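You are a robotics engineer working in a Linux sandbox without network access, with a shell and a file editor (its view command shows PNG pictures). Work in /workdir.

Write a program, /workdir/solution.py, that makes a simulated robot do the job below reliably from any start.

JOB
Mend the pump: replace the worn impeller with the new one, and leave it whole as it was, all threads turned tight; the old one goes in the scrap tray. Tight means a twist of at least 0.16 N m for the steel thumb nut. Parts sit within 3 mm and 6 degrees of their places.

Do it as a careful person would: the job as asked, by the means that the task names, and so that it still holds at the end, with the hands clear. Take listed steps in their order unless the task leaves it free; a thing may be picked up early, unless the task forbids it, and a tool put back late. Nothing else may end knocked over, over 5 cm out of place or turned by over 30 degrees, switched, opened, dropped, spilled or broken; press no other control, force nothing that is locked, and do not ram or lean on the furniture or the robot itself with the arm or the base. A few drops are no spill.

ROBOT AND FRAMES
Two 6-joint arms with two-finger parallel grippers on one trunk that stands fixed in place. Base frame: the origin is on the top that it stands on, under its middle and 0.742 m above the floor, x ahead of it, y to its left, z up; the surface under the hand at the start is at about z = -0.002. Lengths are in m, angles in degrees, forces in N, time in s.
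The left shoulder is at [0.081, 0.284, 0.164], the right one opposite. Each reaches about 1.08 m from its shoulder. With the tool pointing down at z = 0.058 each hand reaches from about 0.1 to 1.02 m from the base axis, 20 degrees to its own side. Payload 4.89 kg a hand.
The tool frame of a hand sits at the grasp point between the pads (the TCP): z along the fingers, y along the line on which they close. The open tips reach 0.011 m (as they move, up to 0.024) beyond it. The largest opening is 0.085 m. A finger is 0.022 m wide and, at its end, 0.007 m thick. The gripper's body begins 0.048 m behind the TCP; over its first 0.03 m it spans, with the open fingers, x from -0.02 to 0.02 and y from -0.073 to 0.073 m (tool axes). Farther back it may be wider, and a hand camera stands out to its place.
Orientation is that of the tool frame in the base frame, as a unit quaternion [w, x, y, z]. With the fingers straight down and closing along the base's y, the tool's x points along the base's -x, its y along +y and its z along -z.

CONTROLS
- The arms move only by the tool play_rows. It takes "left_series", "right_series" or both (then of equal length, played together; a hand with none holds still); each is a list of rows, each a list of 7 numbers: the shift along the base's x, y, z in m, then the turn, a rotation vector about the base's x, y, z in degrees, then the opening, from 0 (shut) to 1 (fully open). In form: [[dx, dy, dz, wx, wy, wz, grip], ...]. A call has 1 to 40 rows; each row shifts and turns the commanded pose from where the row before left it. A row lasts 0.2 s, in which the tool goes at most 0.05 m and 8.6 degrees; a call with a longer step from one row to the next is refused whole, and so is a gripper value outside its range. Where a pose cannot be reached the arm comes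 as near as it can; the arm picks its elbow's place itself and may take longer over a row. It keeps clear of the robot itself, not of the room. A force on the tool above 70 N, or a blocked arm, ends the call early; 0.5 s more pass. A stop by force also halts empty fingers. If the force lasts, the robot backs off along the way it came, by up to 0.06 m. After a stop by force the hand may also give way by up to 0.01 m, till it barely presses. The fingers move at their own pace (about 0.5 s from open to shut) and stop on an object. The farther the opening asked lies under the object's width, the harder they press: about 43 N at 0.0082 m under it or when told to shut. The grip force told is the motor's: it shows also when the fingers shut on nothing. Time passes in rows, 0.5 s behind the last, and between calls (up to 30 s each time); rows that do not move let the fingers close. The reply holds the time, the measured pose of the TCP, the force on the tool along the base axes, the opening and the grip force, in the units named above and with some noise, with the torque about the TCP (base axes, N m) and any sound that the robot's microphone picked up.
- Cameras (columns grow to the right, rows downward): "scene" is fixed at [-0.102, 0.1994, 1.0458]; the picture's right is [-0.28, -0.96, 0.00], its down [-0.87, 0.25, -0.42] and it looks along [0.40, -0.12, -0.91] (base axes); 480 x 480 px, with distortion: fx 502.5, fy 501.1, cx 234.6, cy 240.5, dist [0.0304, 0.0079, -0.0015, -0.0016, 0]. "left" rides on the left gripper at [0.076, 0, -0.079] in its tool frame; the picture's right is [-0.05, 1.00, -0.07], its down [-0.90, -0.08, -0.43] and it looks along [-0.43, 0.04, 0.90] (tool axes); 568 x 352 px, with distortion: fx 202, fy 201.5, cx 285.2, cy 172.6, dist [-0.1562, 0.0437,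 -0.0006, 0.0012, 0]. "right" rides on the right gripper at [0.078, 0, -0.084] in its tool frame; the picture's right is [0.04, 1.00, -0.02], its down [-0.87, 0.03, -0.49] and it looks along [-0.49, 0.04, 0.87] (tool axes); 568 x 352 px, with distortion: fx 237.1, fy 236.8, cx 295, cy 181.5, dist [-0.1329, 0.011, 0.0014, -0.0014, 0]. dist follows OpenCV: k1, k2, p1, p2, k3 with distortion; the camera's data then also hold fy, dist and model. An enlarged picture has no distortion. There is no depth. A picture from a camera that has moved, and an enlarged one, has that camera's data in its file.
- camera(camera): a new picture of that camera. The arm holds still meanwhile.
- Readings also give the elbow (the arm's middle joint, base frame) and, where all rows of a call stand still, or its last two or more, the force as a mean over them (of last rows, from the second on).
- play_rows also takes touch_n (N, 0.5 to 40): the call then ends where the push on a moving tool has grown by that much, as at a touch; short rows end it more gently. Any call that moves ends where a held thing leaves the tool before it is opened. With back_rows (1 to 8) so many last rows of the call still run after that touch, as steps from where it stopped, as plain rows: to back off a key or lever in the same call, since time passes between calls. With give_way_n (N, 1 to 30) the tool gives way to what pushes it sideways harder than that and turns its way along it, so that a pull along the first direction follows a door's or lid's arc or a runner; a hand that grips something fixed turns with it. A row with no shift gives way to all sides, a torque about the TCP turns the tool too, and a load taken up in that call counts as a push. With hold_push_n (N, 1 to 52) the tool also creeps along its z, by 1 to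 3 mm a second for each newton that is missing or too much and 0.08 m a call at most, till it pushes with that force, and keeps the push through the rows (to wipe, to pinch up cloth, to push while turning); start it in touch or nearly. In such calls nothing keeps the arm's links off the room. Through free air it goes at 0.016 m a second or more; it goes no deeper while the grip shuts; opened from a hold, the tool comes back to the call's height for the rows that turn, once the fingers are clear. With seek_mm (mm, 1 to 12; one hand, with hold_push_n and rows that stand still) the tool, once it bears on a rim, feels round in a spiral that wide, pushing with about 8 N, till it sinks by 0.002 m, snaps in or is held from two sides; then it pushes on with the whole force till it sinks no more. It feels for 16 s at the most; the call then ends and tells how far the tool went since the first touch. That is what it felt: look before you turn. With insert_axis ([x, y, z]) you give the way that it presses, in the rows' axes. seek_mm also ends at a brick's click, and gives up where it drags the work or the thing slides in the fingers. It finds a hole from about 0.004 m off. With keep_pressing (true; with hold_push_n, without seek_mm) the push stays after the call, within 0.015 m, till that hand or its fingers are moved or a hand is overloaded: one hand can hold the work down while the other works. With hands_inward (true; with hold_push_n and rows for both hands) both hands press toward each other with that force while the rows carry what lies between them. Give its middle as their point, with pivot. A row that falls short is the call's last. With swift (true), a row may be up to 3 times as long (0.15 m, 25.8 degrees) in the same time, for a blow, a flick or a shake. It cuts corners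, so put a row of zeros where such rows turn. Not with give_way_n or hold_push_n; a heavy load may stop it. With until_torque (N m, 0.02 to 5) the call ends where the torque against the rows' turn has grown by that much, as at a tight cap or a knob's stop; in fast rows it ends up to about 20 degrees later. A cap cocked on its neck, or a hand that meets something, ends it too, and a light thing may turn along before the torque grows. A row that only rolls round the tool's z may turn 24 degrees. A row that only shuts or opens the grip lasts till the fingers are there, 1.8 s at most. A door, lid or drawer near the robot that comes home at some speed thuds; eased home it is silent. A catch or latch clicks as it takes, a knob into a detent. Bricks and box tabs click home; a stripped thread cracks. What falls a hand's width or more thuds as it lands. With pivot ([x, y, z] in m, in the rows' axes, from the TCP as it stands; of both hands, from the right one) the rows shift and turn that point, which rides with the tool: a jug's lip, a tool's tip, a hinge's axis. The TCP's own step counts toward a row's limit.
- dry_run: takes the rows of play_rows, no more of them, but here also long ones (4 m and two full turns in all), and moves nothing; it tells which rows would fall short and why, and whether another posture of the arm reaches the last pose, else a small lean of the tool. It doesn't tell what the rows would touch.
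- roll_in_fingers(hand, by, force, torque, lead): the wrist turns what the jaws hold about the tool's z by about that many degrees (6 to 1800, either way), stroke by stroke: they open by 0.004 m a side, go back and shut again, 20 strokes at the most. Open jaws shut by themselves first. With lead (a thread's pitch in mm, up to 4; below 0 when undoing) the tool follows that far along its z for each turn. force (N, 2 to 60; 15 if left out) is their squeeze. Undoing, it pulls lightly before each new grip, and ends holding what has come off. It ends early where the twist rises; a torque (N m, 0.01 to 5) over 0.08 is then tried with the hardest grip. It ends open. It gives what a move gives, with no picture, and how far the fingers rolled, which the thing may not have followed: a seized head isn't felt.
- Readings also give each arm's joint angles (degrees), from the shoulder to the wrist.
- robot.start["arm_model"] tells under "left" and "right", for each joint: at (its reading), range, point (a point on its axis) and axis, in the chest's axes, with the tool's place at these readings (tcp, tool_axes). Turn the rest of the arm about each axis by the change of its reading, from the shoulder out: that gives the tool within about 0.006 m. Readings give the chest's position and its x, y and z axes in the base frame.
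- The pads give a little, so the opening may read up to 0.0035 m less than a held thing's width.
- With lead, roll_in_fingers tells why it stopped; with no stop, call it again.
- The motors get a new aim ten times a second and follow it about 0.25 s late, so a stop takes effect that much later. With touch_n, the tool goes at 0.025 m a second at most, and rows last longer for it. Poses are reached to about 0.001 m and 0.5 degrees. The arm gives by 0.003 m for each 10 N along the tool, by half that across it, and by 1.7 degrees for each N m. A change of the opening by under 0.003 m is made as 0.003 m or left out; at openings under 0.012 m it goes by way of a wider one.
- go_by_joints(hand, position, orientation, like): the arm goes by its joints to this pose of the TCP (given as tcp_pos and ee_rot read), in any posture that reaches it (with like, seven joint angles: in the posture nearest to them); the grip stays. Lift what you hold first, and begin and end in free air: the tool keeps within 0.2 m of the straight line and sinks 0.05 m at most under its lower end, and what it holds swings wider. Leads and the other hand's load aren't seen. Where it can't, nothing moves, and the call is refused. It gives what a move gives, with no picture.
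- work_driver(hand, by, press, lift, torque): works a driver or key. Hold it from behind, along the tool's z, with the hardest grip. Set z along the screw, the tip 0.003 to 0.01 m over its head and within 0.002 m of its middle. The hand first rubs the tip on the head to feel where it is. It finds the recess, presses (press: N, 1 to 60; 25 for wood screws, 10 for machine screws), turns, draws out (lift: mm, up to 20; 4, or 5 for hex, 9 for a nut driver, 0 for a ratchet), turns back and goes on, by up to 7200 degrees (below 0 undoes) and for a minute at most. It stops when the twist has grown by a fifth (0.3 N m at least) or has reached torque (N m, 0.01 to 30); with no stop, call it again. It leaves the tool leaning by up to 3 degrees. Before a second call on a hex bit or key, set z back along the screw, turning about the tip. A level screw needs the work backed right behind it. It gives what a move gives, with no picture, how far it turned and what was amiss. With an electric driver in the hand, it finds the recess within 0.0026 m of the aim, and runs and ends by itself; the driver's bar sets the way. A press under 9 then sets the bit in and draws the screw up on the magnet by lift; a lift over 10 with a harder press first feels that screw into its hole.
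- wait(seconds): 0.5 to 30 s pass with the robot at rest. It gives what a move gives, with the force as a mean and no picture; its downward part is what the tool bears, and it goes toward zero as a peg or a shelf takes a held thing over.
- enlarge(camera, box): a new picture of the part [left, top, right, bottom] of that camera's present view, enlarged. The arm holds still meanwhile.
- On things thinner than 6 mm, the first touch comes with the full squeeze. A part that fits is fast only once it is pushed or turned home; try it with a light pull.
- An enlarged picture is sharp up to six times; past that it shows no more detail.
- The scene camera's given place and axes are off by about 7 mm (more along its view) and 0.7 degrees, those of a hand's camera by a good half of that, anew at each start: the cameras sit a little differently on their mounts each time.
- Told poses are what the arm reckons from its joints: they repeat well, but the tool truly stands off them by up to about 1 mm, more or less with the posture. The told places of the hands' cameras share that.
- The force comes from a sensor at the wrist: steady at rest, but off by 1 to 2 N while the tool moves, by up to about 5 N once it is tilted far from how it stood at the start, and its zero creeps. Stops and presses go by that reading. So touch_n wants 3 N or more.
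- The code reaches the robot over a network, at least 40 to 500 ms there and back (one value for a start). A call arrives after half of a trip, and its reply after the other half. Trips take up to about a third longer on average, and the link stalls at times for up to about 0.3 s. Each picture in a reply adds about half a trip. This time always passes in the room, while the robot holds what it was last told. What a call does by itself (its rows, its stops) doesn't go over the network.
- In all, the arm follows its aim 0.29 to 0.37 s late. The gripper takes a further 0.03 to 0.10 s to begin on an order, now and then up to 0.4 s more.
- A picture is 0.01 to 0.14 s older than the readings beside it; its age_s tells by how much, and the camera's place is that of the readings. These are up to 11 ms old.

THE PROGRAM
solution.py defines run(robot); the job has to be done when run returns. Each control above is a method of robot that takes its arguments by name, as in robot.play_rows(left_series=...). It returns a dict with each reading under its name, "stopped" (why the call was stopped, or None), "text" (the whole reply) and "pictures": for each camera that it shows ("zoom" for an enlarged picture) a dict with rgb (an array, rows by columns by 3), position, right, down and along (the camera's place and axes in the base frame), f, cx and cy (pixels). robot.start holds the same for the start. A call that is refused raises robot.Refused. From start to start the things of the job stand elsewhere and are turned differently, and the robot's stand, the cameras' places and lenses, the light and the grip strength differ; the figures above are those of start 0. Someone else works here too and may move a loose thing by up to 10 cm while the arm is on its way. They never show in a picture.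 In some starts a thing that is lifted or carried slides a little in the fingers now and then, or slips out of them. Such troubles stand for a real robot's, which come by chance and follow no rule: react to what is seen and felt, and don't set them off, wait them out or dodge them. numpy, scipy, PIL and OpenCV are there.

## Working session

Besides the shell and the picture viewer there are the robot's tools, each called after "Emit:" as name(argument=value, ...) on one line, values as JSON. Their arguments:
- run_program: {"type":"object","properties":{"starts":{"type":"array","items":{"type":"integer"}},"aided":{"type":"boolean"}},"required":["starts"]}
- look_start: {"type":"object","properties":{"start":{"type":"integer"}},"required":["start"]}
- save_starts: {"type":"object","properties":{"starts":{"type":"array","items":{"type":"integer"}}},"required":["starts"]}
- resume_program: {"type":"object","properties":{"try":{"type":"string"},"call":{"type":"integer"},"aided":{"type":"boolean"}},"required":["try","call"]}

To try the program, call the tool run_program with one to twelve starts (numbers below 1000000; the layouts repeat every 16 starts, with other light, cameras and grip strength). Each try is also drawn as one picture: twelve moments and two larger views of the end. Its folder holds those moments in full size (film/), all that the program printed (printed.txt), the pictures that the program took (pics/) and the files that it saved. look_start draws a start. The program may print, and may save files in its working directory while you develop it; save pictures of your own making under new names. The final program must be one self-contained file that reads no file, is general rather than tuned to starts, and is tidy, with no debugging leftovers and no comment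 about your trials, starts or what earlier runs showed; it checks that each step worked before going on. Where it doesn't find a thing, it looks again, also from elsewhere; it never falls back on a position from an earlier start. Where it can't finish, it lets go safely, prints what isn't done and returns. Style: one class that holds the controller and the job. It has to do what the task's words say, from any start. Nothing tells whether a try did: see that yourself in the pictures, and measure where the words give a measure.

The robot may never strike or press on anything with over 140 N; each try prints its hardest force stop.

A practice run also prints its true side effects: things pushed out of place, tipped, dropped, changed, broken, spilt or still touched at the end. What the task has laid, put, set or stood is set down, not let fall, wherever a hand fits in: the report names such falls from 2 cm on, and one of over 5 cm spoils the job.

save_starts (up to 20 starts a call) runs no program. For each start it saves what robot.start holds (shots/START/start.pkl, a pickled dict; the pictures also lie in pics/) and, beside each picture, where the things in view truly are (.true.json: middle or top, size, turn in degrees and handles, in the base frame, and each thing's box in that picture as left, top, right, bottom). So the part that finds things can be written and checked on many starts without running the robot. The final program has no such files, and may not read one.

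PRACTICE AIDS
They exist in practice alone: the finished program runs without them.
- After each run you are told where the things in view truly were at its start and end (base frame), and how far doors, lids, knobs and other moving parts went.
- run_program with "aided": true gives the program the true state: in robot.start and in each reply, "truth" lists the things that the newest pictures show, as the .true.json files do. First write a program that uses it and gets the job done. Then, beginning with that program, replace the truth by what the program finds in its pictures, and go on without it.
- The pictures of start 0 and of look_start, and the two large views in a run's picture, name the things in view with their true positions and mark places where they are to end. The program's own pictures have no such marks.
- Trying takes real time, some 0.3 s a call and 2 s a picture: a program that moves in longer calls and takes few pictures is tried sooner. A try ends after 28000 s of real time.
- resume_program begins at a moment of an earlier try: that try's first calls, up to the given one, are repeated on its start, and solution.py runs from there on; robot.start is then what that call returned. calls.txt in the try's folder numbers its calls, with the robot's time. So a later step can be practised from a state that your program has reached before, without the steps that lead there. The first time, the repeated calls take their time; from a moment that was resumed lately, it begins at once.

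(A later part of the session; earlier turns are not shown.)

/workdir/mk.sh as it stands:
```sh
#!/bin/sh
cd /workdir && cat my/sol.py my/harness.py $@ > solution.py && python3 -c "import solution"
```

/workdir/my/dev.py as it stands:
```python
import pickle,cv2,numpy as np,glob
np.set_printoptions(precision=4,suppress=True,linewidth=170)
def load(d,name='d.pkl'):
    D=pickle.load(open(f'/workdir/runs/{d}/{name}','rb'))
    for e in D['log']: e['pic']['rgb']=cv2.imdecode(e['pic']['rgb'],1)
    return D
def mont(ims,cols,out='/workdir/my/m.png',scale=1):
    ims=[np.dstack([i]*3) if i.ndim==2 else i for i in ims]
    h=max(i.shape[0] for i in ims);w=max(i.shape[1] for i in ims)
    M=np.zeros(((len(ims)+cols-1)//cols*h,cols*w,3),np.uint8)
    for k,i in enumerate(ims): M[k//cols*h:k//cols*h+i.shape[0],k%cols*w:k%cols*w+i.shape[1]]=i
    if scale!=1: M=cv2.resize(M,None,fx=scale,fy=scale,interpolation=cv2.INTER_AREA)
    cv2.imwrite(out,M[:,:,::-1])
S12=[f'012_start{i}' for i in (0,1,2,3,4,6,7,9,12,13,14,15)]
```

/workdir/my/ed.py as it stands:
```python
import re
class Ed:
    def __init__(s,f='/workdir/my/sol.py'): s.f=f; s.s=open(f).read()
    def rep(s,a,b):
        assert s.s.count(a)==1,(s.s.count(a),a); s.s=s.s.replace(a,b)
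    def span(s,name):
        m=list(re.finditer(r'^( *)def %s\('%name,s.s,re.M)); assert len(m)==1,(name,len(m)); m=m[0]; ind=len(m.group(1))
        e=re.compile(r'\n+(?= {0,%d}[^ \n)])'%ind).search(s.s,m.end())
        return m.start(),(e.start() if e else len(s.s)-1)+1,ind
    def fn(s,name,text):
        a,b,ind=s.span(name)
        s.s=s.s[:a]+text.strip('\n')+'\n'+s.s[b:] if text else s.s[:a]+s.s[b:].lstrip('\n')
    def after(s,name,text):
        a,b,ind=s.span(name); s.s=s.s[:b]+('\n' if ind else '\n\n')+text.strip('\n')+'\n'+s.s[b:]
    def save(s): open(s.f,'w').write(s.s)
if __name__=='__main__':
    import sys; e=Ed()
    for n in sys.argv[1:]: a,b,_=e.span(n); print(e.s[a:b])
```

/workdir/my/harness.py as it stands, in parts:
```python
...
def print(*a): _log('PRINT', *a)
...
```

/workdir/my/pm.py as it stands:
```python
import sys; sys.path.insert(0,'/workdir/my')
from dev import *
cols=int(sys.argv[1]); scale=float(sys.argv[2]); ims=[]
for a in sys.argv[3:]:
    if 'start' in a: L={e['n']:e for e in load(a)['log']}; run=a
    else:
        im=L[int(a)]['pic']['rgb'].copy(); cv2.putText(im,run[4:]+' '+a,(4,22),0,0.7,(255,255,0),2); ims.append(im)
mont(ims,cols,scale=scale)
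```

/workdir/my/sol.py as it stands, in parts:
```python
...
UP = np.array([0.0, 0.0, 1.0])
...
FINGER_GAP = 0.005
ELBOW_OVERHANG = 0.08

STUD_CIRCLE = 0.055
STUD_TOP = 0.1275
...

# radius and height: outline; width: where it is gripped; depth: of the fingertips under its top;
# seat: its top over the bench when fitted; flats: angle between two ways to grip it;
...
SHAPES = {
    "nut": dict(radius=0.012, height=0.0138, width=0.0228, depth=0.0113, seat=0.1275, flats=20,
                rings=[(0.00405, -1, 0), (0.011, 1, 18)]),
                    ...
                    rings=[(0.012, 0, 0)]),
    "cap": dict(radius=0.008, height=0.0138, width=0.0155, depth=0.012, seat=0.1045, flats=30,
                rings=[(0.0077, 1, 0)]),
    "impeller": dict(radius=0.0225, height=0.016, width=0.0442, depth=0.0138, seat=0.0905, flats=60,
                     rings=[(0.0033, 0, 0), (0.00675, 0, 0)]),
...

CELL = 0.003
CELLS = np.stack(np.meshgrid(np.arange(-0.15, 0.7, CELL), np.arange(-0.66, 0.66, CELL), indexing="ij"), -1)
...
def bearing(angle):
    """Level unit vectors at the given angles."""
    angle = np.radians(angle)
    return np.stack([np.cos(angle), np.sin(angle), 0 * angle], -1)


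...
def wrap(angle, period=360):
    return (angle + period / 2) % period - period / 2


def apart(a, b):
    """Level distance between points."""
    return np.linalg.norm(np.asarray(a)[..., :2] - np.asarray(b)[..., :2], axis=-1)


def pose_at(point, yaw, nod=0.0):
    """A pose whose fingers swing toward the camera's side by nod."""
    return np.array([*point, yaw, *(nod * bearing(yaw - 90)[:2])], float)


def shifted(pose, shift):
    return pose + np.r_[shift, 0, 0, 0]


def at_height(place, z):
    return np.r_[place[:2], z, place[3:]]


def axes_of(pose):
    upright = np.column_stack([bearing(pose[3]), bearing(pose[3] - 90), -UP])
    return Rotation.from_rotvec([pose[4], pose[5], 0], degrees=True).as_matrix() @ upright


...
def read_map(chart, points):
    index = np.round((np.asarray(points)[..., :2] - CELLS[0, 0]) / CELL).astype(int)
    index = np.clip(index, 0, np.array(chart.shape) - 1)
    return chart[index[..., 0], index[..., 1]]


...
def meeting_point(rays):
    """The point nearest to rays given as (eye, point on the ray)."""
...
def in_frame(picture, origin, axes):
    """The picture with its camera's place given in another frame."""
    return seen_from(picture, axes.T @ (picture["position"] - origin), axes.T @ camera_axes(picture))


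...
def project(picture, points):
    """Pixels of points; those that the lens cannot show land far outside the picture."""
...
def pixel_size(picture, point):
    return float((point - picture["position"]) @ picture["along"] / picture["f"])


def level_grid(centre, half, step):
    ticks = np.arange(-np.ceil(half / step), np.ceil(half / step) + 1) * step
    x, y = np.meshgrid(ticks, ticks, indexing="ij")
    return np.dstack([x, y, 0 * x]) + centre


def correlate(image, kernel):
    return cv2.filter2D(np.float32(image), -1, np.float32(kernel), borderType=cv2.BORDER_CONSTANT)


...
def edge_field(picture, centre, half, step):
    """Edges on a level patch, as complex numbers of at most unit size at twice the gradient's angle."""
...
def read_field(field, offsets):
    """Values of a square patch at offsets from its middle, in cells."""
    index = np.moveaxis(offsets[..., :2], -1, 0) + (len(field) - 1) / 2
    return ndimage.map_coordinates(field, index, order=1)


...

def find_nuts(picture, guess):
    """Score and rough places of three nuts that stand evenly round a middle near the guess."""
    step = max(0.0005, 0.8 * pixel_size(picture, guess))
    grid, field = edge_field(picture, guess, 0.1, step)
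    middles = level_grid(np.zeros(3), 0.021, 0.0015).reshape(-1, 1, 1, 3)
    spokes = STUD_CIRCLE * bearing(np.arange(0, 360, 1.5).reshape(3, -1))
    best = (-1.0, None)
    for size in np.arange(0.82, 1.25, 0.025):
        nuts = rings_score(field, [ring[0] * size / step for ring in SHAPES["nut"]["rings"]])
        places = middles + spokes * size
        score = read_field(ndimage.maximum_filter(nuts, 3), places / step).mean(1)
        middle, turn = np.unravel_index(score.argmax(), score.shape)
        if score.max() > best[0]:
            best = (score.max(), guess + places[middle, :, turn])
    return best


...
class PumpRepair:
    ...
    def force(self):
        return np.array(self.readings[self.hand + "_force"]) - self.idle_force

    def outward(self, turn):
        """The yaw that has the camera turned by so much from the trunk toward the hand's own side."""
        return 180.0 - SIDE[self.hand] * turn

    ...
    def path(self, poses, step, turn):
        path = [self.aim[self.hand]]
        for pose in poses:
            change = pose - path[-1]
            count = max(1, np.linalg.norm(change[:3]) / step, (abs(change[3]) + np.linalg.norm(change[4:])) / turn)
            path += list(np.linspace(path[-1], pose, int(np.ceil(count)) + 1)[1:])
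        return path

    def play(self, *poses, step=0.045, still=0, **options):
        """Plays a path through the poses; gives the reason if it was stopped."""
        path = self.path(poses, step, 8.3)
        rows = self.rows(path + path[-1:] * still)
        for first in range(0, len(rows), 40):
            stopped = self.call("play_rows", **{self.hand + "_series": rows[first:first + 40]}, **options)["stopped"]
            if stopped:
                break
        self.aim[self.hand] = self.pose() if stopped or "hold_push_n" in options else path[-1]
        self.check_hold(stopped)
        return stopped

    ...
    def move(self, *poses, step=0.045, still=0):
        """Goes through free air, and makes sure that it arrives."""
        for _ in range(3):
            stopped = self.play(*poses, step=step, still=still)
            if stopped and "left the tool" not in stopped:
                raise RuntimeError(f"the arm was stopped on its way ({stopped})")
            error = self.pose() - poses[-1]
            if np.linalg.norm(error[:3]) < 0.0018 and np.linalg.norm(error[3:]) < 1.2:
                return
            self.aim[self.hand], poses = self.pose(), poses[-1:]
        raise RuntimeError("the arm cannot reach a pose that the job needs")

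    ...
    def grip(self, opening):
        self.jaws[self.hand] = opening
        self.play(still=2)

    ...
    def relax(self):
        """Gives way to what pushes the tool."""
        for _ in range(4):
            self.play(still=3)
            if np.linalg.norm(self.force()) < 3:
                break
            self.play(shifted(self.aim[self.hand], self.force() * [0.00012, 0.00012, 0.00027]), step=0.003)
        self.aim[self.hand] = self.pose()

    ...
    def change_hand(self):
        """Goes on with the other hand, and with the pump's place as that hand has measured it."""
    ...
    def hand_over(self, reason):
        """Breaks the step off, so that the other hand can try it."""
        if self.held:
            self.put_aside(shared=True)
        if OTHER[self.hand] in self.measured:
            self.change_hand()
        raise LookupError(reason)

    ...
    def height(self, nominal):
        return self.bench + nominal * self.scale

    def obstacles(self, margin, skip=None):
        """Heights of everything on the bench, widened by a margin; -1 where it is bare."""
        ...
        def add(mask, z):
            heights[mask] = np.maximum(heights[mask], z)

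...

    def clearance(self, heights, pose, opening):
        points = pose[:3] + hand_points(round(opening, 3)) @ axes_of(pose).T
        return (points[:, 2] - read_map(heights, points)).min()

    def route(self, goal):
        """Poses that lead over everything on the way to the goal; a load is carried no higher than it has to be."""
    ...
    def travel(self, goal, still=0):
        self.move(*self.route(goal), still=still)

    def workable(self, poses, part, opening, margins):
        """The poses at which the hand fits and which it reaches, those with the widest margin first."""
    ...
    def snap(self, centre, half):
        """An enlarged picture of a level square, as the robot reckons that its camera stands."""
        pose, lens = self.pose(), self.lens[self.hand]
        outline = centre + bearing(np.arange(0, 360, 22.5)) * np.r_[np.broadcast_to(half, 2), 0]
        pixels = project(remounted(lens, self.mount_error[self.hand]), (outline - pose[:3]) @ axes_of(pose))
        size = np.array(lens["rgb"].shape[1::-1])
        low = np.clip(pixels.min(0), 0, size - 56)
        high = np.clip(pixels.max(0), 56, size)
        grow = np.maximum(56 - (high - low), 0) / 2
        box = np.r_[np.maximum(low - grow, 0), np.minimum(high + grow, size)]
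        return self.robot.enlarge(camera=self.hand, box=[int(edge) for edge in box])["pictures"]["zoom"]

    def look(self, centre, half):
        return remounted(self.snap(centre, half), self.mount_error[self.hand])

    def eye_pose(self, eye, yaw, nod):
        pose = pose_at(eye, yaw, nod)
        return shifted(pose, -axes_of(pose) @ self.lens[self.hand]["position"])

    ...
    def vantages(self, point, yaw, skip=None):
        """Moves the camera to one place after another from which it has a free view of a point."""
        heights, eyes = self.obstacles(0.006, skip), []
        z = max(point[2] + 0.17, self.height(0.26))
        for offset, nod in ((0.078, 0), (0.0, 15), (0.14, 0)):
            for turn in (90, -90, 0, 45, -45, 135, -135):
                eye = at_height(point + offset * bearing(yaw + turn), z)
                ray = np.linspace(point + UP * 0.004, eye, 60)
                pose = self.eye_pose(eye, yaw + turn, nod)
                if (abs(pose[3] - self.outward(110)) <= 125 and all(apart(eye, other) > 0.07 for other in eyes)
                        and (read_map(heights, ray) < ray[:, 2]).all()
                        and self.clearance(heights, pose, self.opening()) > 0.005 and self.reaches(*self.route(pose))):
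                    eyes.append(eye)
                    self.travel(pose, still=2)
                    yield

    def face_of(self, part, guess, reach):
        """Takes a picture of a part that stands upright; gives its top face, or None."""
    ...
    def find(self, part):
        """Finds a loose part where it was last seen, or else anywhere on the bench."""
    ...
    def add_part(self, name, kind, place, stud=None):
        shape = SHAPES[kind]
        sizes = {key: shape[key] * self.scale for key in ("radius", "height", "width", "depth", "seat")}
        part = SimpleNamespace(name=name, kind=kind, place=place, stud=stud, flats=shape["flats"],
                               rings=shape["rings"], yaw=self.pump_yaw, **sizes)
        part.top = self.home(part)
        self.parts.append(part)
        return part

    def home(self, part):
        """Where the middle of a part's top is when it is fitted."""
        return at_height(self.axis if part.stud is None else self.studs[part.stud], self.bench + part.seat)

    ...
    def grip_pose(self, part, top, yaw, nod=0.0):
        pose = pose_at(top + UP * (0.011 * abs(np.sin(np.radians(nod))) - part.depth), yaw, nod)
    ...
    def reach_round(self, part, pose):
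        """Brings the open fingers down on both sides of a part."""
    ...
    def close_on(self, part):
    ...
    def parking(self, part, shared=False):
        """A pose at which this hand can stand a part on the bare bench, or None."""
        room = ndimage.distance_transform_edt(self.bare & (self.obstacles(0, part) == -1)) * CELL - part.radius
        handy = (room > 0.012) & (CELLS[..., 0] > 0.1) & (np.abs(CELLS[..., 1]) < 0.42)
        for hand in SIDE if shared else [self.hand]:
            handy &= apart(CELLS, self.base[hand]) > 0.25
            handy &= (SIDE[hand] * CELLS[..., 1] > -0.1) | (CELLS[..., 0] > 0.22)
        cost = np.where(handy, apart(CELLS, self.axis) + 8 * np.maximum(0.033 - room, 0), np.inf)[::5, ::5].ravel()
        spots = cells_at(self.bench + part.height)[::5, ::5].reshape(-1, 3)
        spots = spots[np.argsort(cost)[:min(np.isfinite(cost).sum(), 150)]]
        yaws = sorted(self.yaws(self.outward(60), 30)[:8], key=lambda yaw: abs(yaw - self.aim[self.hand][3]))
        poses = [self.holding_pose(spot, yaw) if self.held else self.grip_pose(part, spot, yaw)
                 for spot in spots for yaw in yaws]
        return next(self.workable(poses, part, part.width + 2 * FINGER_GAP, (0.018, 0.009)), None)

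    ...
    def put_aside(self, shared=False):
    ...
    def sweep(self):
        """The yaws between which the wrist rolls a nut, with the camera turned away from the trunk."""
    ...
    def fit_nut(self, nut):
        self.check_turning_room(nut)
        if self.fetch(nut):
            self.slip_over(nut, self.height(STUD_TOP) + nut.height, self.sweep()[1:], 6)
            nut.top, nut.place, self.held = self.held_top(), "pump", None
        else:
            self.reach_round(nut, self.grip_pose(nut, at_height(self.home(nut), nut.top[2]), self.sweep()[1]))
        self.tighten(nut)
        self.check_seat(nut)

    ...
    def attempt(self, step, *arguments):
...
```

```bash
cd /workdir; ./lg 021_start1 180 275 130 | grep -E "> sight" | head -8; python3 - <<'EOF'
import pickle
d=pickle.load(open('runs/021_start1/d.pkl','rb'))
ns=[p['n'] for p in d['log'] if p['n']>185][:3]+[p['n'] for p in d['log'] if p['n']>290 and 'sight' in p['tag']][:3]
import os; os.system('python3 my/pm.py 3 0.8 021_start1 '+' '.join(map(str,ns)))
EOF
```

```text
 185 333.9 > sight <nut lost [0.117 0.132 0.0105] y-3.3>, 0.0160
 185 333.9 > sight <nut lost [-0.03 -0.141 0.0105] y-3.3>, 0.0160
 197 333.9 > sight <nut lost [0.282 0.249 0.0105] y-3.3>, 0.0160
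 206 350.7 > sight <nut lost [0.405 -0.042 0.0105] y-3.3>, 0.0160
 222 371.1 > sight <nut lost [0.114 0.132 0.0105] y-3.3>, 0.0160
 231 387.4 > sight <nut lost [-0.03 -0.144 0.0105] y-3.3>, 0.0160
 245 387.4 > sight <nut lost [0.027 -0.225 0.0105] y-3.3>, 0.0160
 259 387.4 > sight <nut lost [-0.015 -0.168 0.0105] y-3.3>, 0.0160
```

View /workdir/my/m.png

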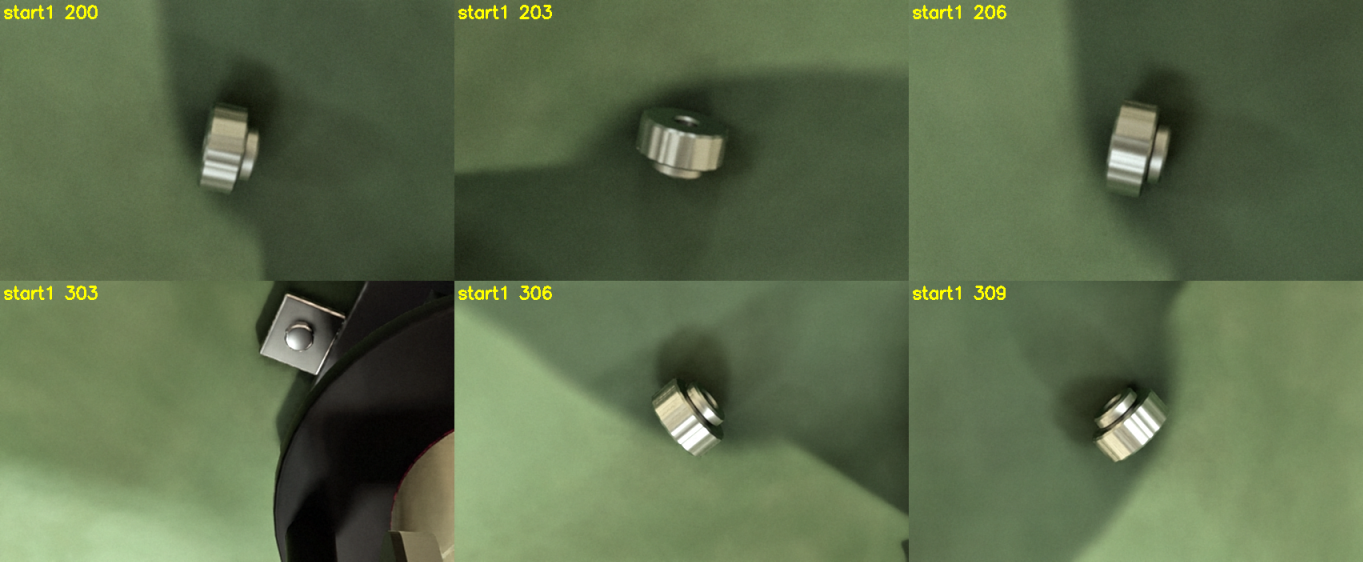

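```bash
cd /workdir/my; cat > e25.py <<'EOF'
from ed import *
e=Ed()
e.rep('width=0.0228, depth=0.0113','width=0.0228, depth=0.0105')
e.rep('width=0.0155, depth=0.012','width=0.0155, depth=0.0105')
e.rep('width=0.0442, depth=0.0138','width=0.0442, depth=0.0122')
e.rep('ELBOW_OVERHANG = 0.08\n','ELBOW_OVERHANG = 0.08\nGIVE_PER_N = np.array([0.00012, 0.00012, 0.00027])\n')
e.rep('self.force() * [0.00012, 0.00012, 0.00027]','self.force() * GIVE_PER_N')
e.rep('''        self.aim[self.hand] = self.pose() if stopped or "hold_push_n" in options else path[-1]
''','''        self.aim[self.hand] = self.pose() if stopped else path[-1]
        if "hold_push_n" in options:
            self.aim[self.hand] = shifted(self.pose(), -self.force() * GIVE_PER_N)
''')
e.rep('''        for _ in range(3):
            stopped = self.play(*poses''','''        for _ in range(4):
            stopped = self.play(*poses''')
e.fn('yaws','''
    def yaws(self, first, period, near=None):
        """The yaws of a series that the wrist can take, the nearest to a given or else a handy one first."""
        near = self.outward(70) if near is None else near
        yaws = near + wrap(first - near, period) + period * np.arange(-14, 15)
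        return sorted(yaws[np.abs(yaws - self.outward(85)) <= 140], key=lambda yaw: abs(yaw - near))
''')
e.after('clearance','''
    def free_view(self, heights, pose, point):
        ray = np.linspace(point + UP * 0.004, pose[:3] + axes_of(pose) @ self.lens[self.hand]["position"], 60)
        return (read_map(heights, ray) < ray[:, 2]).all()
''')
e.rep('''                ray = np.linspace(point + UP * 0.004, eye, 60)
''','')
e.rep('and (read_map(heights, ray) < ray[:, 2]).all()\n','and self.free_view(heights, pose, point)\n')
e.fn('grips','''
    def grips(self, part, near):
        """Poses at which this hand can take a standing part: upright, square and in view first, then any that fits."""
        heights = self.obstacles(0.006, part)
        for skew in (0, part.flats / 2):
            top = part.top + UP * 0.001 * bool(skew)
            for nod in (0, 10, -10, 20, -20, 35, -35):
                yaws = self.yaws(part.yaw + 90 + skew, part.flats, near)
                poses = sorted((self.grip_pose(part, top, yaw, nod) for yaw in yaws),
                               key=lambda pose: not self.free_view(heights, pose, top))
                yield from self.workable(poses, part, part.width + 2 * FINGER_GAP, (0.012, 0.006, 0.003))
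''')
e.fn('pick_up','''
    def pick_up(self, part, near=None):
        """Takes a part that has just been found on the bench; tells whether it is held squarely."""
        pose = next(self.grips(part, near), None)
        if pose is None:
            self.hand_over(f"the {part.name} is out of reach")
        self.reach_round(part, pose)
        in_sight = self.free_view(self.obstacles(0.006, part), pose, part.top)
        if in_sight:
            face = self.face_of(part, part.top, 0.004)
            if not face or apart(face.centre, part.top) > 0.002:
                raise LookupError(f"the {part.name} has been moved")
            part.top = meeting_point(part.rays + [face.ray])
        self.close_on(part)
        self.move(shifted(self.aim[self.hand], UP * 0.02), step=0.008)
        return in_sight and not part.nod and part.pinch > part.width - 0.003
''')
e.fn('fetch','''
    def fetch(self, part, near=None):
        """Takes a part squarely in the hand; tells whether it is held, and not on the pump already."""
        if part.place in ("lost", "bench"):
            self.find(part)
        if part.place == "bench" and not self.pick_up(part, near):
            self.put_aside(shared=True)
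            raise LookupError(f"the {part.name} cannot be gripped squarely")
        return part.place == "hand"
''')
e.rep('if self.fetch(nut):','if self.fetch(nut, self.sweep()[1]):')
e.rep('cost = np.where(handy, apart(CELLS, self.axis) + 8','cost = np.where(handy, apart(CELLS, self.home(part)) + 8')
e.rep('self.move(*self.route(goal), still=still)','self.move(*self.route(goal), step=0.03 if self.held else 0.045, still=still)')
e.save()
EOF
python3 e25.py; cat > x_drop.py <<'EOF'
def _shoot(job, name, near, label):
    job.play(still=5)
    job.move(at_height(job.aim[job.hand], 0.25)); job.travel(job.eye_pose(at_height(near + 0.03 * bearing(job.outward(90)), 0.42), job.outward(90), 15))
    r = job.robot.camera(camera=job.hand)
    c = [o for o in r["truth"] if name in o["name"] and tuple(o["centre"]) not in _SEEN and min(apart(np.array(o["centre"]), job.studs)) > 0.003]
    if not c: print("unseen", name); return
    o = min(c, key=lambda o: apart(np.array(o["centre"]), near)); _SEEN.append(tuple(o["centre"]))
    g = np.array(o["centre"]) + np.random.uniform(-0.008, 0.008, 3) * [1, 1, 0]; pics = []
    parts, job.parts = job.parts, [p for p in job.parts if p.kind == "nut" and p.place == "pump"]
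    for _ in job.vantages(g + UP * 0.01, job.outward(60)):
        p = job.look(g, 0.075 if "hous" in name else 0.045); pics.append(dict(p, rgb=cv2.imencode('.png', p['rgb'])[1]))
        if len(pics) == 4: break
    job.parts = parts
    _OUT.append(dict(name=name, truth=o, guess=g, pics=pics, scale=job.scale, bench=job.bench, axis=job.axis)); _pk.dump(_OUT, open("drops.pkl", "wb"))
_SEEN = []; _OUT = []
def _drop(job, part, name, where, nod):
    p = pose_at(where, job.outward(90), nod)
    job.move(at_height(job.aim[job.hand], 0.2), at_height(pose_at(where, job.outward(90)), 0.2), at_height(p, 0.2)); job.play(p, step=0.004, touch_n=5)
    job.held = None; part.place = "lost"; job.grip(part.width + 0.012)
    job.move(at_height(job.aim[job.hand], 0.25), pose_at(at_height(where, 0.25), job.outward(90)))
    _shoot(job, name, where, name)
def _experiment(job):
    np.random.seed(int(abs(job.aim["left"][0]) * 1e4))
    job.hand = "left"; job.change_hand()
    housing = job.attempt(job.measure_pump)
    nuts = [job.add_part("thumb nut", "nut", "pump", stud) for stud in range(3)]
    cap = job.add_part("shaft cap", "cap", "pump"); worn = job.add_part("worn impeller", "impeller", "pump"); new = job.add_part("new impeller", "impeller", "unseen")
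    job.attempt(job.find, new)
    def over(r, z): return at_height(job.axis + r * bearing(np.random.uniform(0, 360)), job.height(z))
    def go(part, name, where, nod):
        try:
            if not job.held: job.attempt(job.fetch, part)
            _drop(job, part, name, at_height(part.top, job.bench + where) if np.isscalar(where) else where, nod)
        except LookupError as e: print(e)
    for nut in nuts: job.attempt(job.remove, nut)
    go(nuts[0], "nut", 0.05, np.random.uniform(40, 60))
    go(nuts[1], "nut", at_height(job.axis + 0.049 * job.scale * bearing(job.pump_yaw + np.random.choice([-60, 60])), job.height(0.13)), 0)
    job.attempt(job.remove, housing); job.attempt(job.remove, cap)
    go(nuts[2], "nut", over(0.03, 0.17), 10)
    if np.random.rand() < 0.5: go(cap, "cap", over(0.02, 0.16), 10)
    else: go(cap, "cap", 0.08, 55)
    job.attempt(job.remove, worn)
    go(worn, "worn", over(0.02, 0.17), 0)
    go(new, "new", over(0.07, 0.18), 30)
    go(housing, "housing", 0.1, 55)
EOF
cd ..; ./mk.sh my/x_drop.py
```

```text
(no output)
```

Emit:
run_program(starts=[5,8,9,12,13,15], aided=true)

```text
start 5: the program ran to its end; ended at 1071 s after 458 calls; force stops 0; side effects: dp impeller on the floor; dp housing is still touched; picture: runs/022_start5/film.png
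truly, at the start (base frame, m): new impeller middle [0.268, 0.122, 0.002], turned -141.0 degrees; pump housing middle [0.176, 0.015, 0.101], turned -97.0 degrees; shaft cap middle [0.176, 0.015, 0.092], turned -97.0 degrees; steel thumb nut middle [0.231, 0.008, 0.116], turned -97.0 degrees; steel thumb nut middle [0.154, 0.066, 0.116], turned 86.0 degrees; steel thumb nut middle [0.143, -0.03, 0.116], turned 177.0 degrees; worn impeller middle [0.176, 0.015, 0.077], turned -97.0 degrees; scrap top [0.181, -0.163, -0.002], turned -67.0 degrees; leaflet middle [0.454, -0.1, 0.119], turned -97.0 degrees
truly, at the end (base frame, m): new impeller middle [0.723, 1.754, -0.725], turned -134.0 degrees; pump housing middle [0.226, 0.217, 0.173], turned -22.0 degrees; shaft cap middle [0.053, -0.012, 0.001], turned 72.0 degrees; steel thumb nut middle [0.207, 0.137, 0.004], turned -59.0 degrees; steel thumb nut middle [0.227, 0.152, 0.001], turned 84.0 degrees; steel thumb nut middle [0.353, -0.08, 0.001], turned -78.0 degrees; worn impeller middle [0.217, 0.056, 0.071], turned -81.0 degrees; scrap top [0.181, -0.163, -0.002], turned -67.0 degrees; leaflet middle [0.454, -0.1, 0.119], turned -97.0 degrees
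RuntimeError: the arm cannot reach a pose that the job needs

start 8: the program ran to its end; ended at 1258 s after 478 calls; force stops 0; side effects: dp housing is still touched; picture: runs/022_start8/film.png
truly, at the start (base frame, m): new impeller middle [0.308, 0.072, 0.008], turned -43.0 degrees; pump housing middle [0.186, 0.051, 0.108], turned -90.0 degrees; shaft cap middle [0.185, 0.051, 0.1], turned -90.0 degrees; steel thumb nut middle [0.241, 0.051, 0.123], turned -90.0 degrees; steel thumb nut middle [0.158, 0.1, 0.123], turned -90.0 degrees; steel thumb nut middle [0.157, 0.003, 0.123], turned -90.0 degrees; worn impeller middle [0.185, 0.051, 0.084], turned -90.0 degrees; scrap top [0.141, -0.153, 0.004], turned 177.0 degrees; leaflet middle [0.502, 0.03, 0.129], turned -101.0 degrees
truly, at the end (base frame, m): new impeller middle [0.356, 0.077, 0.008], turned 156.0 degrees; pump housing middle [0.227, 0.214, 0.175], turned -22.0 degrees; shaft cap middle [0.255, 0.03, 0.007], turned 98.0 degrees; steel thumb nut middle [0.318, -0.03, 0.007], turned 104.0 degrees; steel thumb nut middle [0.211, 0.094, 0.077], turned -145.0 degrees; steel thumb nut middle [-0.027, 0.113, 0.007], turned -85.0 degrees; worn impeller middle [0.149, 0.047, 0.082], turned -49.0 degrees; scrap top [0.141, -0.153, 0.004], turned 177.0 degrees; leaflet middle [0.502, 0.03, 0.129], turned -101.0 degrees; scrap tray middle [0.141, -0.153, 0.015], turned 177.0 degrees
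RuntimeError: the arm cannot reach a pose that the job needs
380 1084.5 retry something is in the way of the worn impeller

start 9: the program ran to its end; ended at 1213 s after 492 calls; force stops 0; side effects: dp housing is still touched; picture: runs/022_start9/film.png
truly, at the start (base frame, m): pump housing middle [0.182, 0.03, 0.105], turned -87.0 degrees; steel thumb nut middle [0.149, 0.079, 0.121], turned -86.0 degrees; steel thumb nut middle [0.155, -0.022, 0.121], turned 69.0 degrees; scrap top [0.228, -0.176, -0.004], turned -125.0 degrees; leaflet middle [0.473, -0.03, 0.132], turned -86.0 degrees
truly, at the end (base frame, m): new impeller middle [0.343, -0.142, 0.001], turned 4.0 degrees; pump housing middle [0.272, 0.229, 0.171], turned -23.0 degrees; shaft cap middle [0.236, 0.064, 0.073], turned 164.0 degrees; steel thumb nut middle [0.314, -0.047, 0.0], turned 148.0 degrees; steel thumb nut middle [0.205, 0.076, 0.072], turned -51.0 degrees; steel thumb nut middle [0.161, -0.003, 0.076], turned -74.0 degrees; worn impeller middle [0.144, 0.034, 0.078], turned -125.0 degrees; scrap top [0.228, -0.176, -0.004], turned -125.0 degrees; leaflet middle [0.473, -0.03, 0.132], turned -86.0 degrees
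RuntimeError: the arm cannot reach a pose that the job needs
268 856.2 shaft cap slipped out of the fingers
435 1123.7 new impeller cannot be gripped squarely

start 12: the program ran to its end; ended at 676 s after 190 calls; force stops 0; side effects: dp nut1 is still touched; picture: runs/022_start12/film.png
truly, at the start (base frame, m): new impeller middle [0.326, -0.085, 0.002], turned 108.0 degrees; pump housing middle [0.19, 0.078, 0.099], turned -90.0 degrees; steel thumb nut middle [0.244, 0.078, 0.113], turned -90.0 degrees; steel thumb nut middle [0.163, 0.125, 0.114], turned -91.0 degrees; steel thumb nut middle [0.162, 0.031, 0.114], turned -32.0 degrees; worn impeller middle [0.19, 0.078, 0.076], turned -90.0 degrees; scrap top [0.131, -0.143, -0.002], turned -78.0 degrees; leaflet middle [0.512, 0.037, 0.133], turned -88.0 degrees
truly, at the end (base frame, m): new impeller middle [0.326, -0.085, 0.002], turned 108.0 degrees; pump housing middle [0.19, 0.078, 0.099], turned -90.0 degrees; steel thumb nut middle [0.331, 0.075, 0.001], turned -1.0 degrees; steel thumb nut middle [0.257, 0.189, 0.187], turned -1.0 degrees; steel thumb nut middle [0.228, -0.061, 0.001], turned -128.0 degrees; worn impeller middle [0.19, 0.078, 0.076], turned -90.0 degrees; scrap top [0.131, -0.143, -0.002], turned -78.0 degrees; leaflet middle [0.512, 0.037, 0.133], turned -88.0 degrees; scrap tray middle [0.131, -0.143, 0.009], turned -78.0 degrees
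RuntimeError: the arm cannot reach a pose that the job needs

start 13: the program ran to its end; ended at 723 s after 191 calls; force stops 0; side effects: none; picture: runs/022_start13/film.png
truly, at the start (base frame, m): new impeller middle [0.224, -0.044, 0.001], turned 139.0 degrees; pump housing middle [0.161, 0.084, 0.098], turned -95.0 degrees; steel thumb nut middle [0.214, 0.08, 0.113], turned -157.0 degrees; steel thumb nut middle [0.137, 0.134, 0.114], turned 36.0 degrees; steel thumb nut middle [0.129, 0.04, 0.113], turned 23.0 degrees; scrap top [0.149, -0.159, -0.003], turned -38.0 degrees; leaflet middle [0.409, -0.047, 0.136], turned -103.0 degrees; scrap tray middle [0.149, -0.159, 0.008], turned -38.0 degrees
truly, at the end (base frame, m): new impeller middle [0.224, -0.044, 0.001], turned 139.0 degrees; pump housing middle [0.161, 0.084, 0.098], turned -95.0 degrees; steel thumb nut middle [0.298, 0.21, 0.0], turned 114.0 degrees; steel thumb nut middle [0.246, 0.17, 0.0], turned 141.0 degrees; steel thumb nut middle [0.296, 0.136, 0.0], turned 104.0 degrees; scrap top [0.149, -0.159, -0.003], turned -38.0 degrees; leaflet middle [0.409, -0.047, 0.136], turned -103.0 degrees; scrap tray middle [0.149, -0.159, 0.008], turned -38.0 degrees
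RuntimeError: the arm cannot reach a pose that the job needs

start 15: the program ran to its end; ended at 1131 s after 566 calls; force stops 0; side effects: dp nut2 was dropped, not set down; picture: runs/022_start15/film.png
truly, at the start (base frame, m): new impeller middle [0.129, 0.187, 0.005], turned -61.0 degrees; pump housing middle [0.196, 0.061, 0.1], turned -89.0 degrees; steel thumb nut middle [0.249, 0.062, 0.114], turned -89.0 degrees; steel thumb nut middle [0.168, 0.106, 0.114], turned -89.0 degrees; steel thumb nut middle [0.17, 0.014, 0.115], turned -103.0 degrees; worn impeller middle [0.195, 0.061, 0.077], turned -89.0 degrees; scrap top [0.269, -0.113, 0.001], turned -23.0 degrees; leaflet middle [0.502, 0.182, 0.131], turned -83.0 degrees
truly, at the end (base frame, m): new impeller middle [0.1, 0.152, 0.005], turned -106.0 degrees; pump housing middle [0.295, 0.259, 0.033], turned -53.0 degrees; shaft cap middle [0.076, 0.196, 0.004], turned -132.0 degrees; steel thumb nut middle [0.334, 0.009, 0.008], turned 10.0 degrees; steel thumb nut middle [0.233, 0.101, 0.074], turned 82.0 degrees; steel thumb nut middle [0.057, 0.07, 0.008], turned -10.0 degrees; worn impeller middle [0.163, 0.059, 0.076], turned -95.0 degrees; scrap top [0.269, -0.113, 0.001], turned -23.0 degrees; leaflet middle [0.502, 0.182, 0.131], turned -83.0 degrees; scrap tray middle [0.269, -0.113, 0.012], turned -23.0 degrees
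469 980.1 new impeller is out of reach
496 1018.7 new impeller cannot be gripped squarely
```

```bash
cd /workdir/my; cat > drops.py <<'EOF'
import pickle,glob,cv2,numpy as np
def load_drops():
    D=[]
    for f in sorted(glob.glob('/workdir/runs/*/drops.pkl')):
        for d in pickle.load(open(f,'rb')):
            d['run']=f.split('/')[3]
            for p in d['pics']: p['rgb']=cv2.imdecode(p['rgb'],1)
            D.append(d)
    return D
def tile(ims,cols):
    ims=ims+[0*ims[0]]*(-len(ims)%cols)
    cv2.imwrite('/workdir/my/m.png',np.vstack([np.hstack(ims[i:i+cols]) for i in range(0,len(ims),cols)])[...,::-1])
if __name__=='__main__':
    from sol import *
    ims=[]
    for i,d in enumerate(load_drops()):
        for p in d['pics'][:1]:
            c=np.array(d['truth']['centre']); u,v=project(p,c); h=(0.07 if 'hous' in d['name'] else 0.032 if d['name'] in('new','worn') else 0.022)/pixel_size(p,c)
            im=cv2.resize(cv2.getRectSubPix(p['rgb'],(int(2*h),)*2,(u,v)),(190,190)); cv2.putText(im,f"{i} t{d['truth']['tilt']} n{len(d['pics'])}",(2,14),0,0.5,(255,255,0),1); ims.append(im)
    tile(ims,8)
EOF
python3 drops.py; cd ..; for s in 5 12 13; do grep -B3 -m1 "!! \|Traceback" runs/022_start$s/log.txt | sed 's/   */ /g' | cut -c1-200 | head -3; done
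```

```text
 457 1069.6 . play 2 [ 0.2258 0.2419 0.2005 270.0875] F [-0.3, -0.8, -1.1] Tz -0.01 o 0.0316 g 38.4 ['right hand out of reach, approached as far as the arm can: row 1 (row 1: the arm is stretched; sho
 458 1070.5 ELBOW [0.1859, -0.059, 0.3488] [-0.0057 -0.0356 0.0608] {'left': np.float64(0.674884135846523), 'right': np.float64(0.6189)}
 458 1070.5 . play 2 [ 0.2258 0.2419 0.2005 270.0875] F [-0.4, -0.9, -1.1] Tz 0.0 o 0.0316 g 38.5 ['right hand out of reach, approached as far as the arm can: row 1 (row 1: the arm is stretched; short
 189 675.1 . play 1 [ 0.2572 0.2069 0.1993 270.0913] F [-0.4, -1.1, -0.7] Tz 0.1 o 0.0231 g 38.4 ['right hand out of reach, approached as far as the arm can: row 1 (row 1: joint 3 at its end (1 is at 
 190 676.0 ELBOW [0.2071, -0.0471, 0.3048] [-0.0133 -0.0489 0.0995] {'left': np.float64(0.6570000000000012), 'right': np.float64(0.5643967087863652)}
 190 676.0 . play 1 [ 0.2574 0.2063 0.199 270.0913] F [-0.5, -1.2, -0.3] Tz 0.1 o 0.0231 g 38.7 ['right hand out of reach, approached as far as the arm can: row 1 (row 1: joint 3 at its end (1 is at t
 190 721.6 . play 6 [ 0.2465 0.1943 0.2495 269.8218] F [1.2, 2.4, -2.1] Tz -0.09 o 0.0352 g 0.1 ['right hand out of reach, approached as far as the arm can: row 1 (row 1: the arm would meet the other 
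 191 722.7 ELBOW [0.191, -0.0869, 0.3938] [-0.0093 -0.0391 0.0519] {'left': np.float64(0.6570000000000012), 'right': np.float64(0.5492927458964779)}
 191 722.7 . play 6 [ 0.2465 0.1943 0.2495 269.8218] F [1.2, 2.7, -1.9] Tz -0.1 o 0.0352 g 0.1 ['right hand out of reach, approached as far as the arm can: row 1 (row 1: the arm would meet the other a
```

View /workdir/my/m.png

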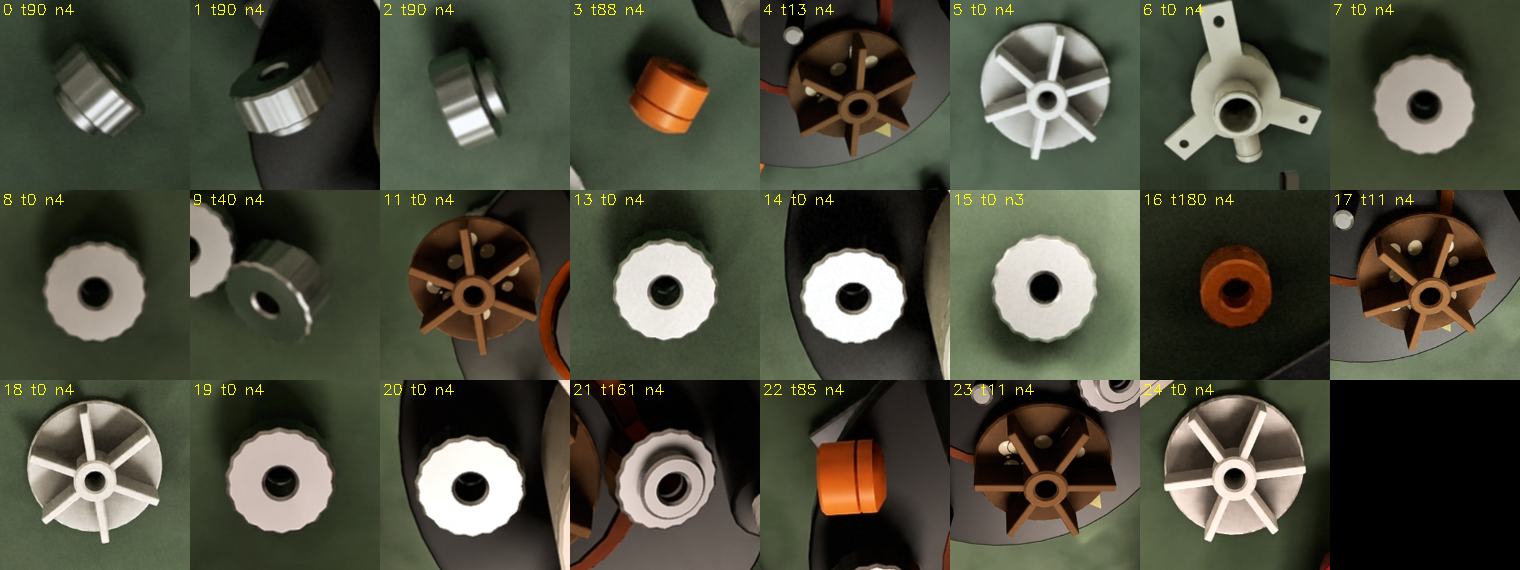

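```bash
cd /workdir/my; cat > e26.py <<'EOF'
from ed import *
e=Ed()
a=e.s.index('# radius and height: outline;'); b=e.s.index('CELL = 0.003')
e.s=e.s[:a]+'''# width: where it is gripped; depth: of the fingertips under its top; seat: its top over the bench when
# fitted; flats: angle between two ways to grip it; rings: edges of its top face as (radius, side on
# which the face ends, number of knurls); body: cylinders as (radius, from, to), measured down from its
# top; circles: its other round edges as (radius, distance from its top).
SHAPES = {
    "nut": dict(radius=0.012, height=0.0138, width=0.0228, depth=0.0105, seat=0.1275, flats=20,
                rings=[(0.00405, -1, 0), (0.011, 1, 18)], body=[(0.0116, 0, 0.0095), (0.007, 0.0095, 0.0138)],
                circles=[(0.0037, 0), (0.0037, 0.0138)]),
    "housing": dict(radius=0.068, height=0.074, width=0.0306, depth=0.024, seat=0.1435, flats=120,
                    rings=[(0.012, 0, 0)], body=[(0.015, 0, 0.03), (0.033, 0.03, 0.074)],
                    circles=[(0.012, 0), (0.029, 0.074)]),
    "cap": dict(radius=0.008, height=0.0138, width=0.0155, depth=0.0105, seat=0.1045, flats=30,
                rings=[(0.0077, 1, 0)], body=[(0.0078, 0, 0.0138)], circles=[(0.0078, 0.004), (0.0037, 0.0138)]),
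    "impeller": dict(radius=0.0225, height=0.016, width=0.0442, depth=0.0122, seat=0.0905, flats=60,
                     rings=[(0.0033, 0, 0), (0.00675, 0, 0)], body=[(0.00675, 0, 0.014), (0.0225, 0.014, 0.016)],
                     circles=[(0.0033, 0), (0.0037, 0.016)]),
}

'''+e.s[b:]
e.rep('''for key in ("radius", "height", "width", "depth", "seat")}''','''for key in shape if key not in ("flats", "rings")}''')
e.rep('sizes = {key: shape[key] * self.scale','sizes = {key: np.array(shape[key]) * self.scale')
e.after('apart','''
def unit(vector):
    return vector / np.linalg.norm(vector)


def frame_along(way):
    """Three axes, as rows, of which the last points the given way."""
    first = unit(np.cross(way, [0.61, 0.79, 0.05]))
    return np.array([first, np.cross(unit(way), first), unit(way)])
''')
e.after('find_nuts','''
def outline(part, axis):
    """The edges that show of a part seen along z: their offsets from its middle and their doubled angles."""
    across = unit(np.cross(axis, UP) + 1e-9)
    frame = np.array([across, np.cross(axis, across), axis])
    angles = np.arange(0, 360, 9.0)
    points, tangents = [], []
    for radius, depth in [*part.circles, *part.body[:, :2], *part.body[:, ::2]]:
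        points.append(radius * bearing(angles) - UP * depth)
        tangents.append(bearing(angles + 90))
    for radius, start, end in part.body:
        points += [np.linspace([side * radius, 0, -start], [side * radius, 0, -end], 9)[1:-1] for side in (-1, 1)]
        tangents.append(np.tile(UP, (14, 1)) * (end - start) / part.height)
    points, tangents = np.vstack(points), np.vstack(tangents) @ frame @ [1, 1j, 0]
    probes = points[:, None] - frame[:, 2] * np.geomspace(0.0005, 2 * part.radius, 30)[:, None]
    off_axis, depth = apart(probes, [0, 0]), -probes[..., 2]
    hidden = np.any([(off_axis < radius - 0.0002) & (depth > start) & (depth < end)
                     for radius, start, end in part.body], (0, 2))
    offsets = (points + UP * part.height / 2) @ frame
    return offsets[~hidden, :2], (-tangents ** 2 / (np.abs(tangents) + 1e-9))[~hidden]


def find_lying(pictures, part, places):
    """Score, middle and axis of a part that lies anyhow with its middle near one of the places."""
    centre = places.mean(0)
    span = part.body[:, 0].max()
    half = np.linalg.norm(places - centre, axis=1).max() + 1.6 * span
    frames = [frame_along(centre - picture["position"]) for picture in pictures]
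    views = [in_frame(picture, centre, frame.T) for picture, frame in zip(pictures, frames)]

    def edges(view, frame, middle, axis):
        """The part's edges on the plane that faces the camera, with their weights."""
        middle = (middle - centre) @ frame.T
        size = view["position"][2] / (view["position"][2] - middle[2])
        offsets, doubled = outline(part, frame @ unit(axis))
        return size * (middle[:2] + offsets), doubled.conj() / (np.abs(doubled).sum() + 20)

    coarse, fine = span / 7, min(span / 25, 0.0005)
    fields = [edge_field(view, np.zeros(3), half, coarse / 2)[1] for view in views]
    fields = [ndimage.gaussian_filter(field, 1) for field in fields]
    pixels = [np.round(local[:, :2] * view["position"][2] / (view["position"][2] - local[:, 2:]) / coarse * 2)
              for view, local in zip(views, ((places - centre) @ frame.T for frame in frames))]
    index = np.arange(240)
    rise = 1 - 2 * index / index[-1]
    guesses = []
    for axis in bearing(137.508 * index) * np.sqrt(1 - rise ** 2)[:, None] + UP * rise[:, None]:
        score = 0
        for view, frame, field, pixel in zip(views, frames, fields, pixels):
            offsets, weights = edges(view, frame, centre, axis)
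            kernel = np.zeros((49, 49), complex)
            np.add.at(kernel, tuple(np.round(offsets.T / coarse * 2).astype(int) + 24), weights)
            chart = correlate(field.real, kernel.real) - correlate(field.imag, kernel.imag)
            score = score + chart[tuple(np.clip(pixel.T.astype(int) + len(chart) // 2, 0, len(chart) - 1))]
        guesses.append((score.max(), places[score.argmax()], axis))
    fields = [edge_field(view, np.zeros(3), half, fine)[1] for view in views]

    def misfit(x):
        seen = [edges(view, frame, x[:3] * span, x[3:]) for view, frame in zip(views, frames)]
        return -np.mean([(read_field(field, offsets / fine) @ weights).real
                         for field, (offsets, weights) in zip(fields, seen)])

    starts = [np.r_[middle / span, axis] for _, middle, axis in sorted(guesses, key=lambda guess: -guess[0])[:5]]
    best = min((optimize.minimize(misfit, x, method="Nelder-Mead",
                                  options=dict(initial_simplex=x + 0.12 * np.eye(7, 6), xatol=0.01, fatol=0.003))
                for start in starts for x in (start, start * [1, 1, 1, -1, -1, -1])), key=lambda fit: fit.fun)
    return -best.fun, best.x[:3] * span, unit(best.x[3:])
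''')
e.rep('outline = centre + bearing','rim = centre + bearing'); e.rep('(outline - pose[:3])','(rim - pose[:3])')
e.save()
EOF
python3 e26.py; cat > t24.py <<'EOF'
from drops import *; from sol import *; import time,sys
from multiprocessing import Pool
cv2.setNumThreads(1)
def mk(d):
    kind={'new':'impeller','worn':'impeller'}.get(d['name'],d['name'])
    return SimpleNamespace(kind=kind,**{k:(np.array(v)*d['scale'] if k not in('flats','rings') else v) for k,v in SHAPES[kind].items()})
def draw(d,part,m,a,k=0,size=190):
    p=d['pics'][k]; c=np.array(d['truth']['centre']); u,v=project(p,c); h=(0.07 if 'hous' in d['name'] else 0.032 if d['name'] in('new','worn') else 0.02)/pixel_size(p,c)
    im=cv2.resize(cv2.getRectSubPix(p['rgb'],(int(2*h),)*2,(u,v)),(size,size)); im=np.uint8((im/255.)**0.7*255)
    f=frame_along(m-p['position']); o,_=outline(part,f@a)
    for q in (project(p,m+o@f[:2])-(u,v))*size/int(2*h)+size/2:
        if 0<=q.min() and q.max()<size: im[int(q[1]),int(q[0])]=(0,255,255)
    return im
def one(i):
    d=D[i]; part=mk(d); t=time.time(); g=d['guess']; z0=d['bench'] if g[2]<0.05 else d['bench']+0.07*d['scale']
    st=part.body[:,0].max()/7
    places=np.vstack([level_grid(at_height(g,z),0.016,st).reshape(-1,3) for z in z0+np.arange(0.8*min(part.height/2,st*7),max(part.height/2,st*7)+0.008,st)])
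    s,m,a=find_lying(d['pics'][:3],part,places)
    im=draw(d,part,m,a); cv2.putText(im,f"{i} {d['truth']['tilt']}/{np.degrees(np.arccos(a[2])):.0f} s{s:.2f} {time.time()-t:.0f}s",(2,14),0,0.5,(255,255,0),1)
    return im
D=[d for d in load_drops() if len(d['pics'])>1]
if __name__=='__main__':
    with Pool(4) as P: tile(P.map(one,range(len(D))),8)
EOF
OMP_NUM_THREADS=1 python3 t24.py
```

```text
(no output)
```

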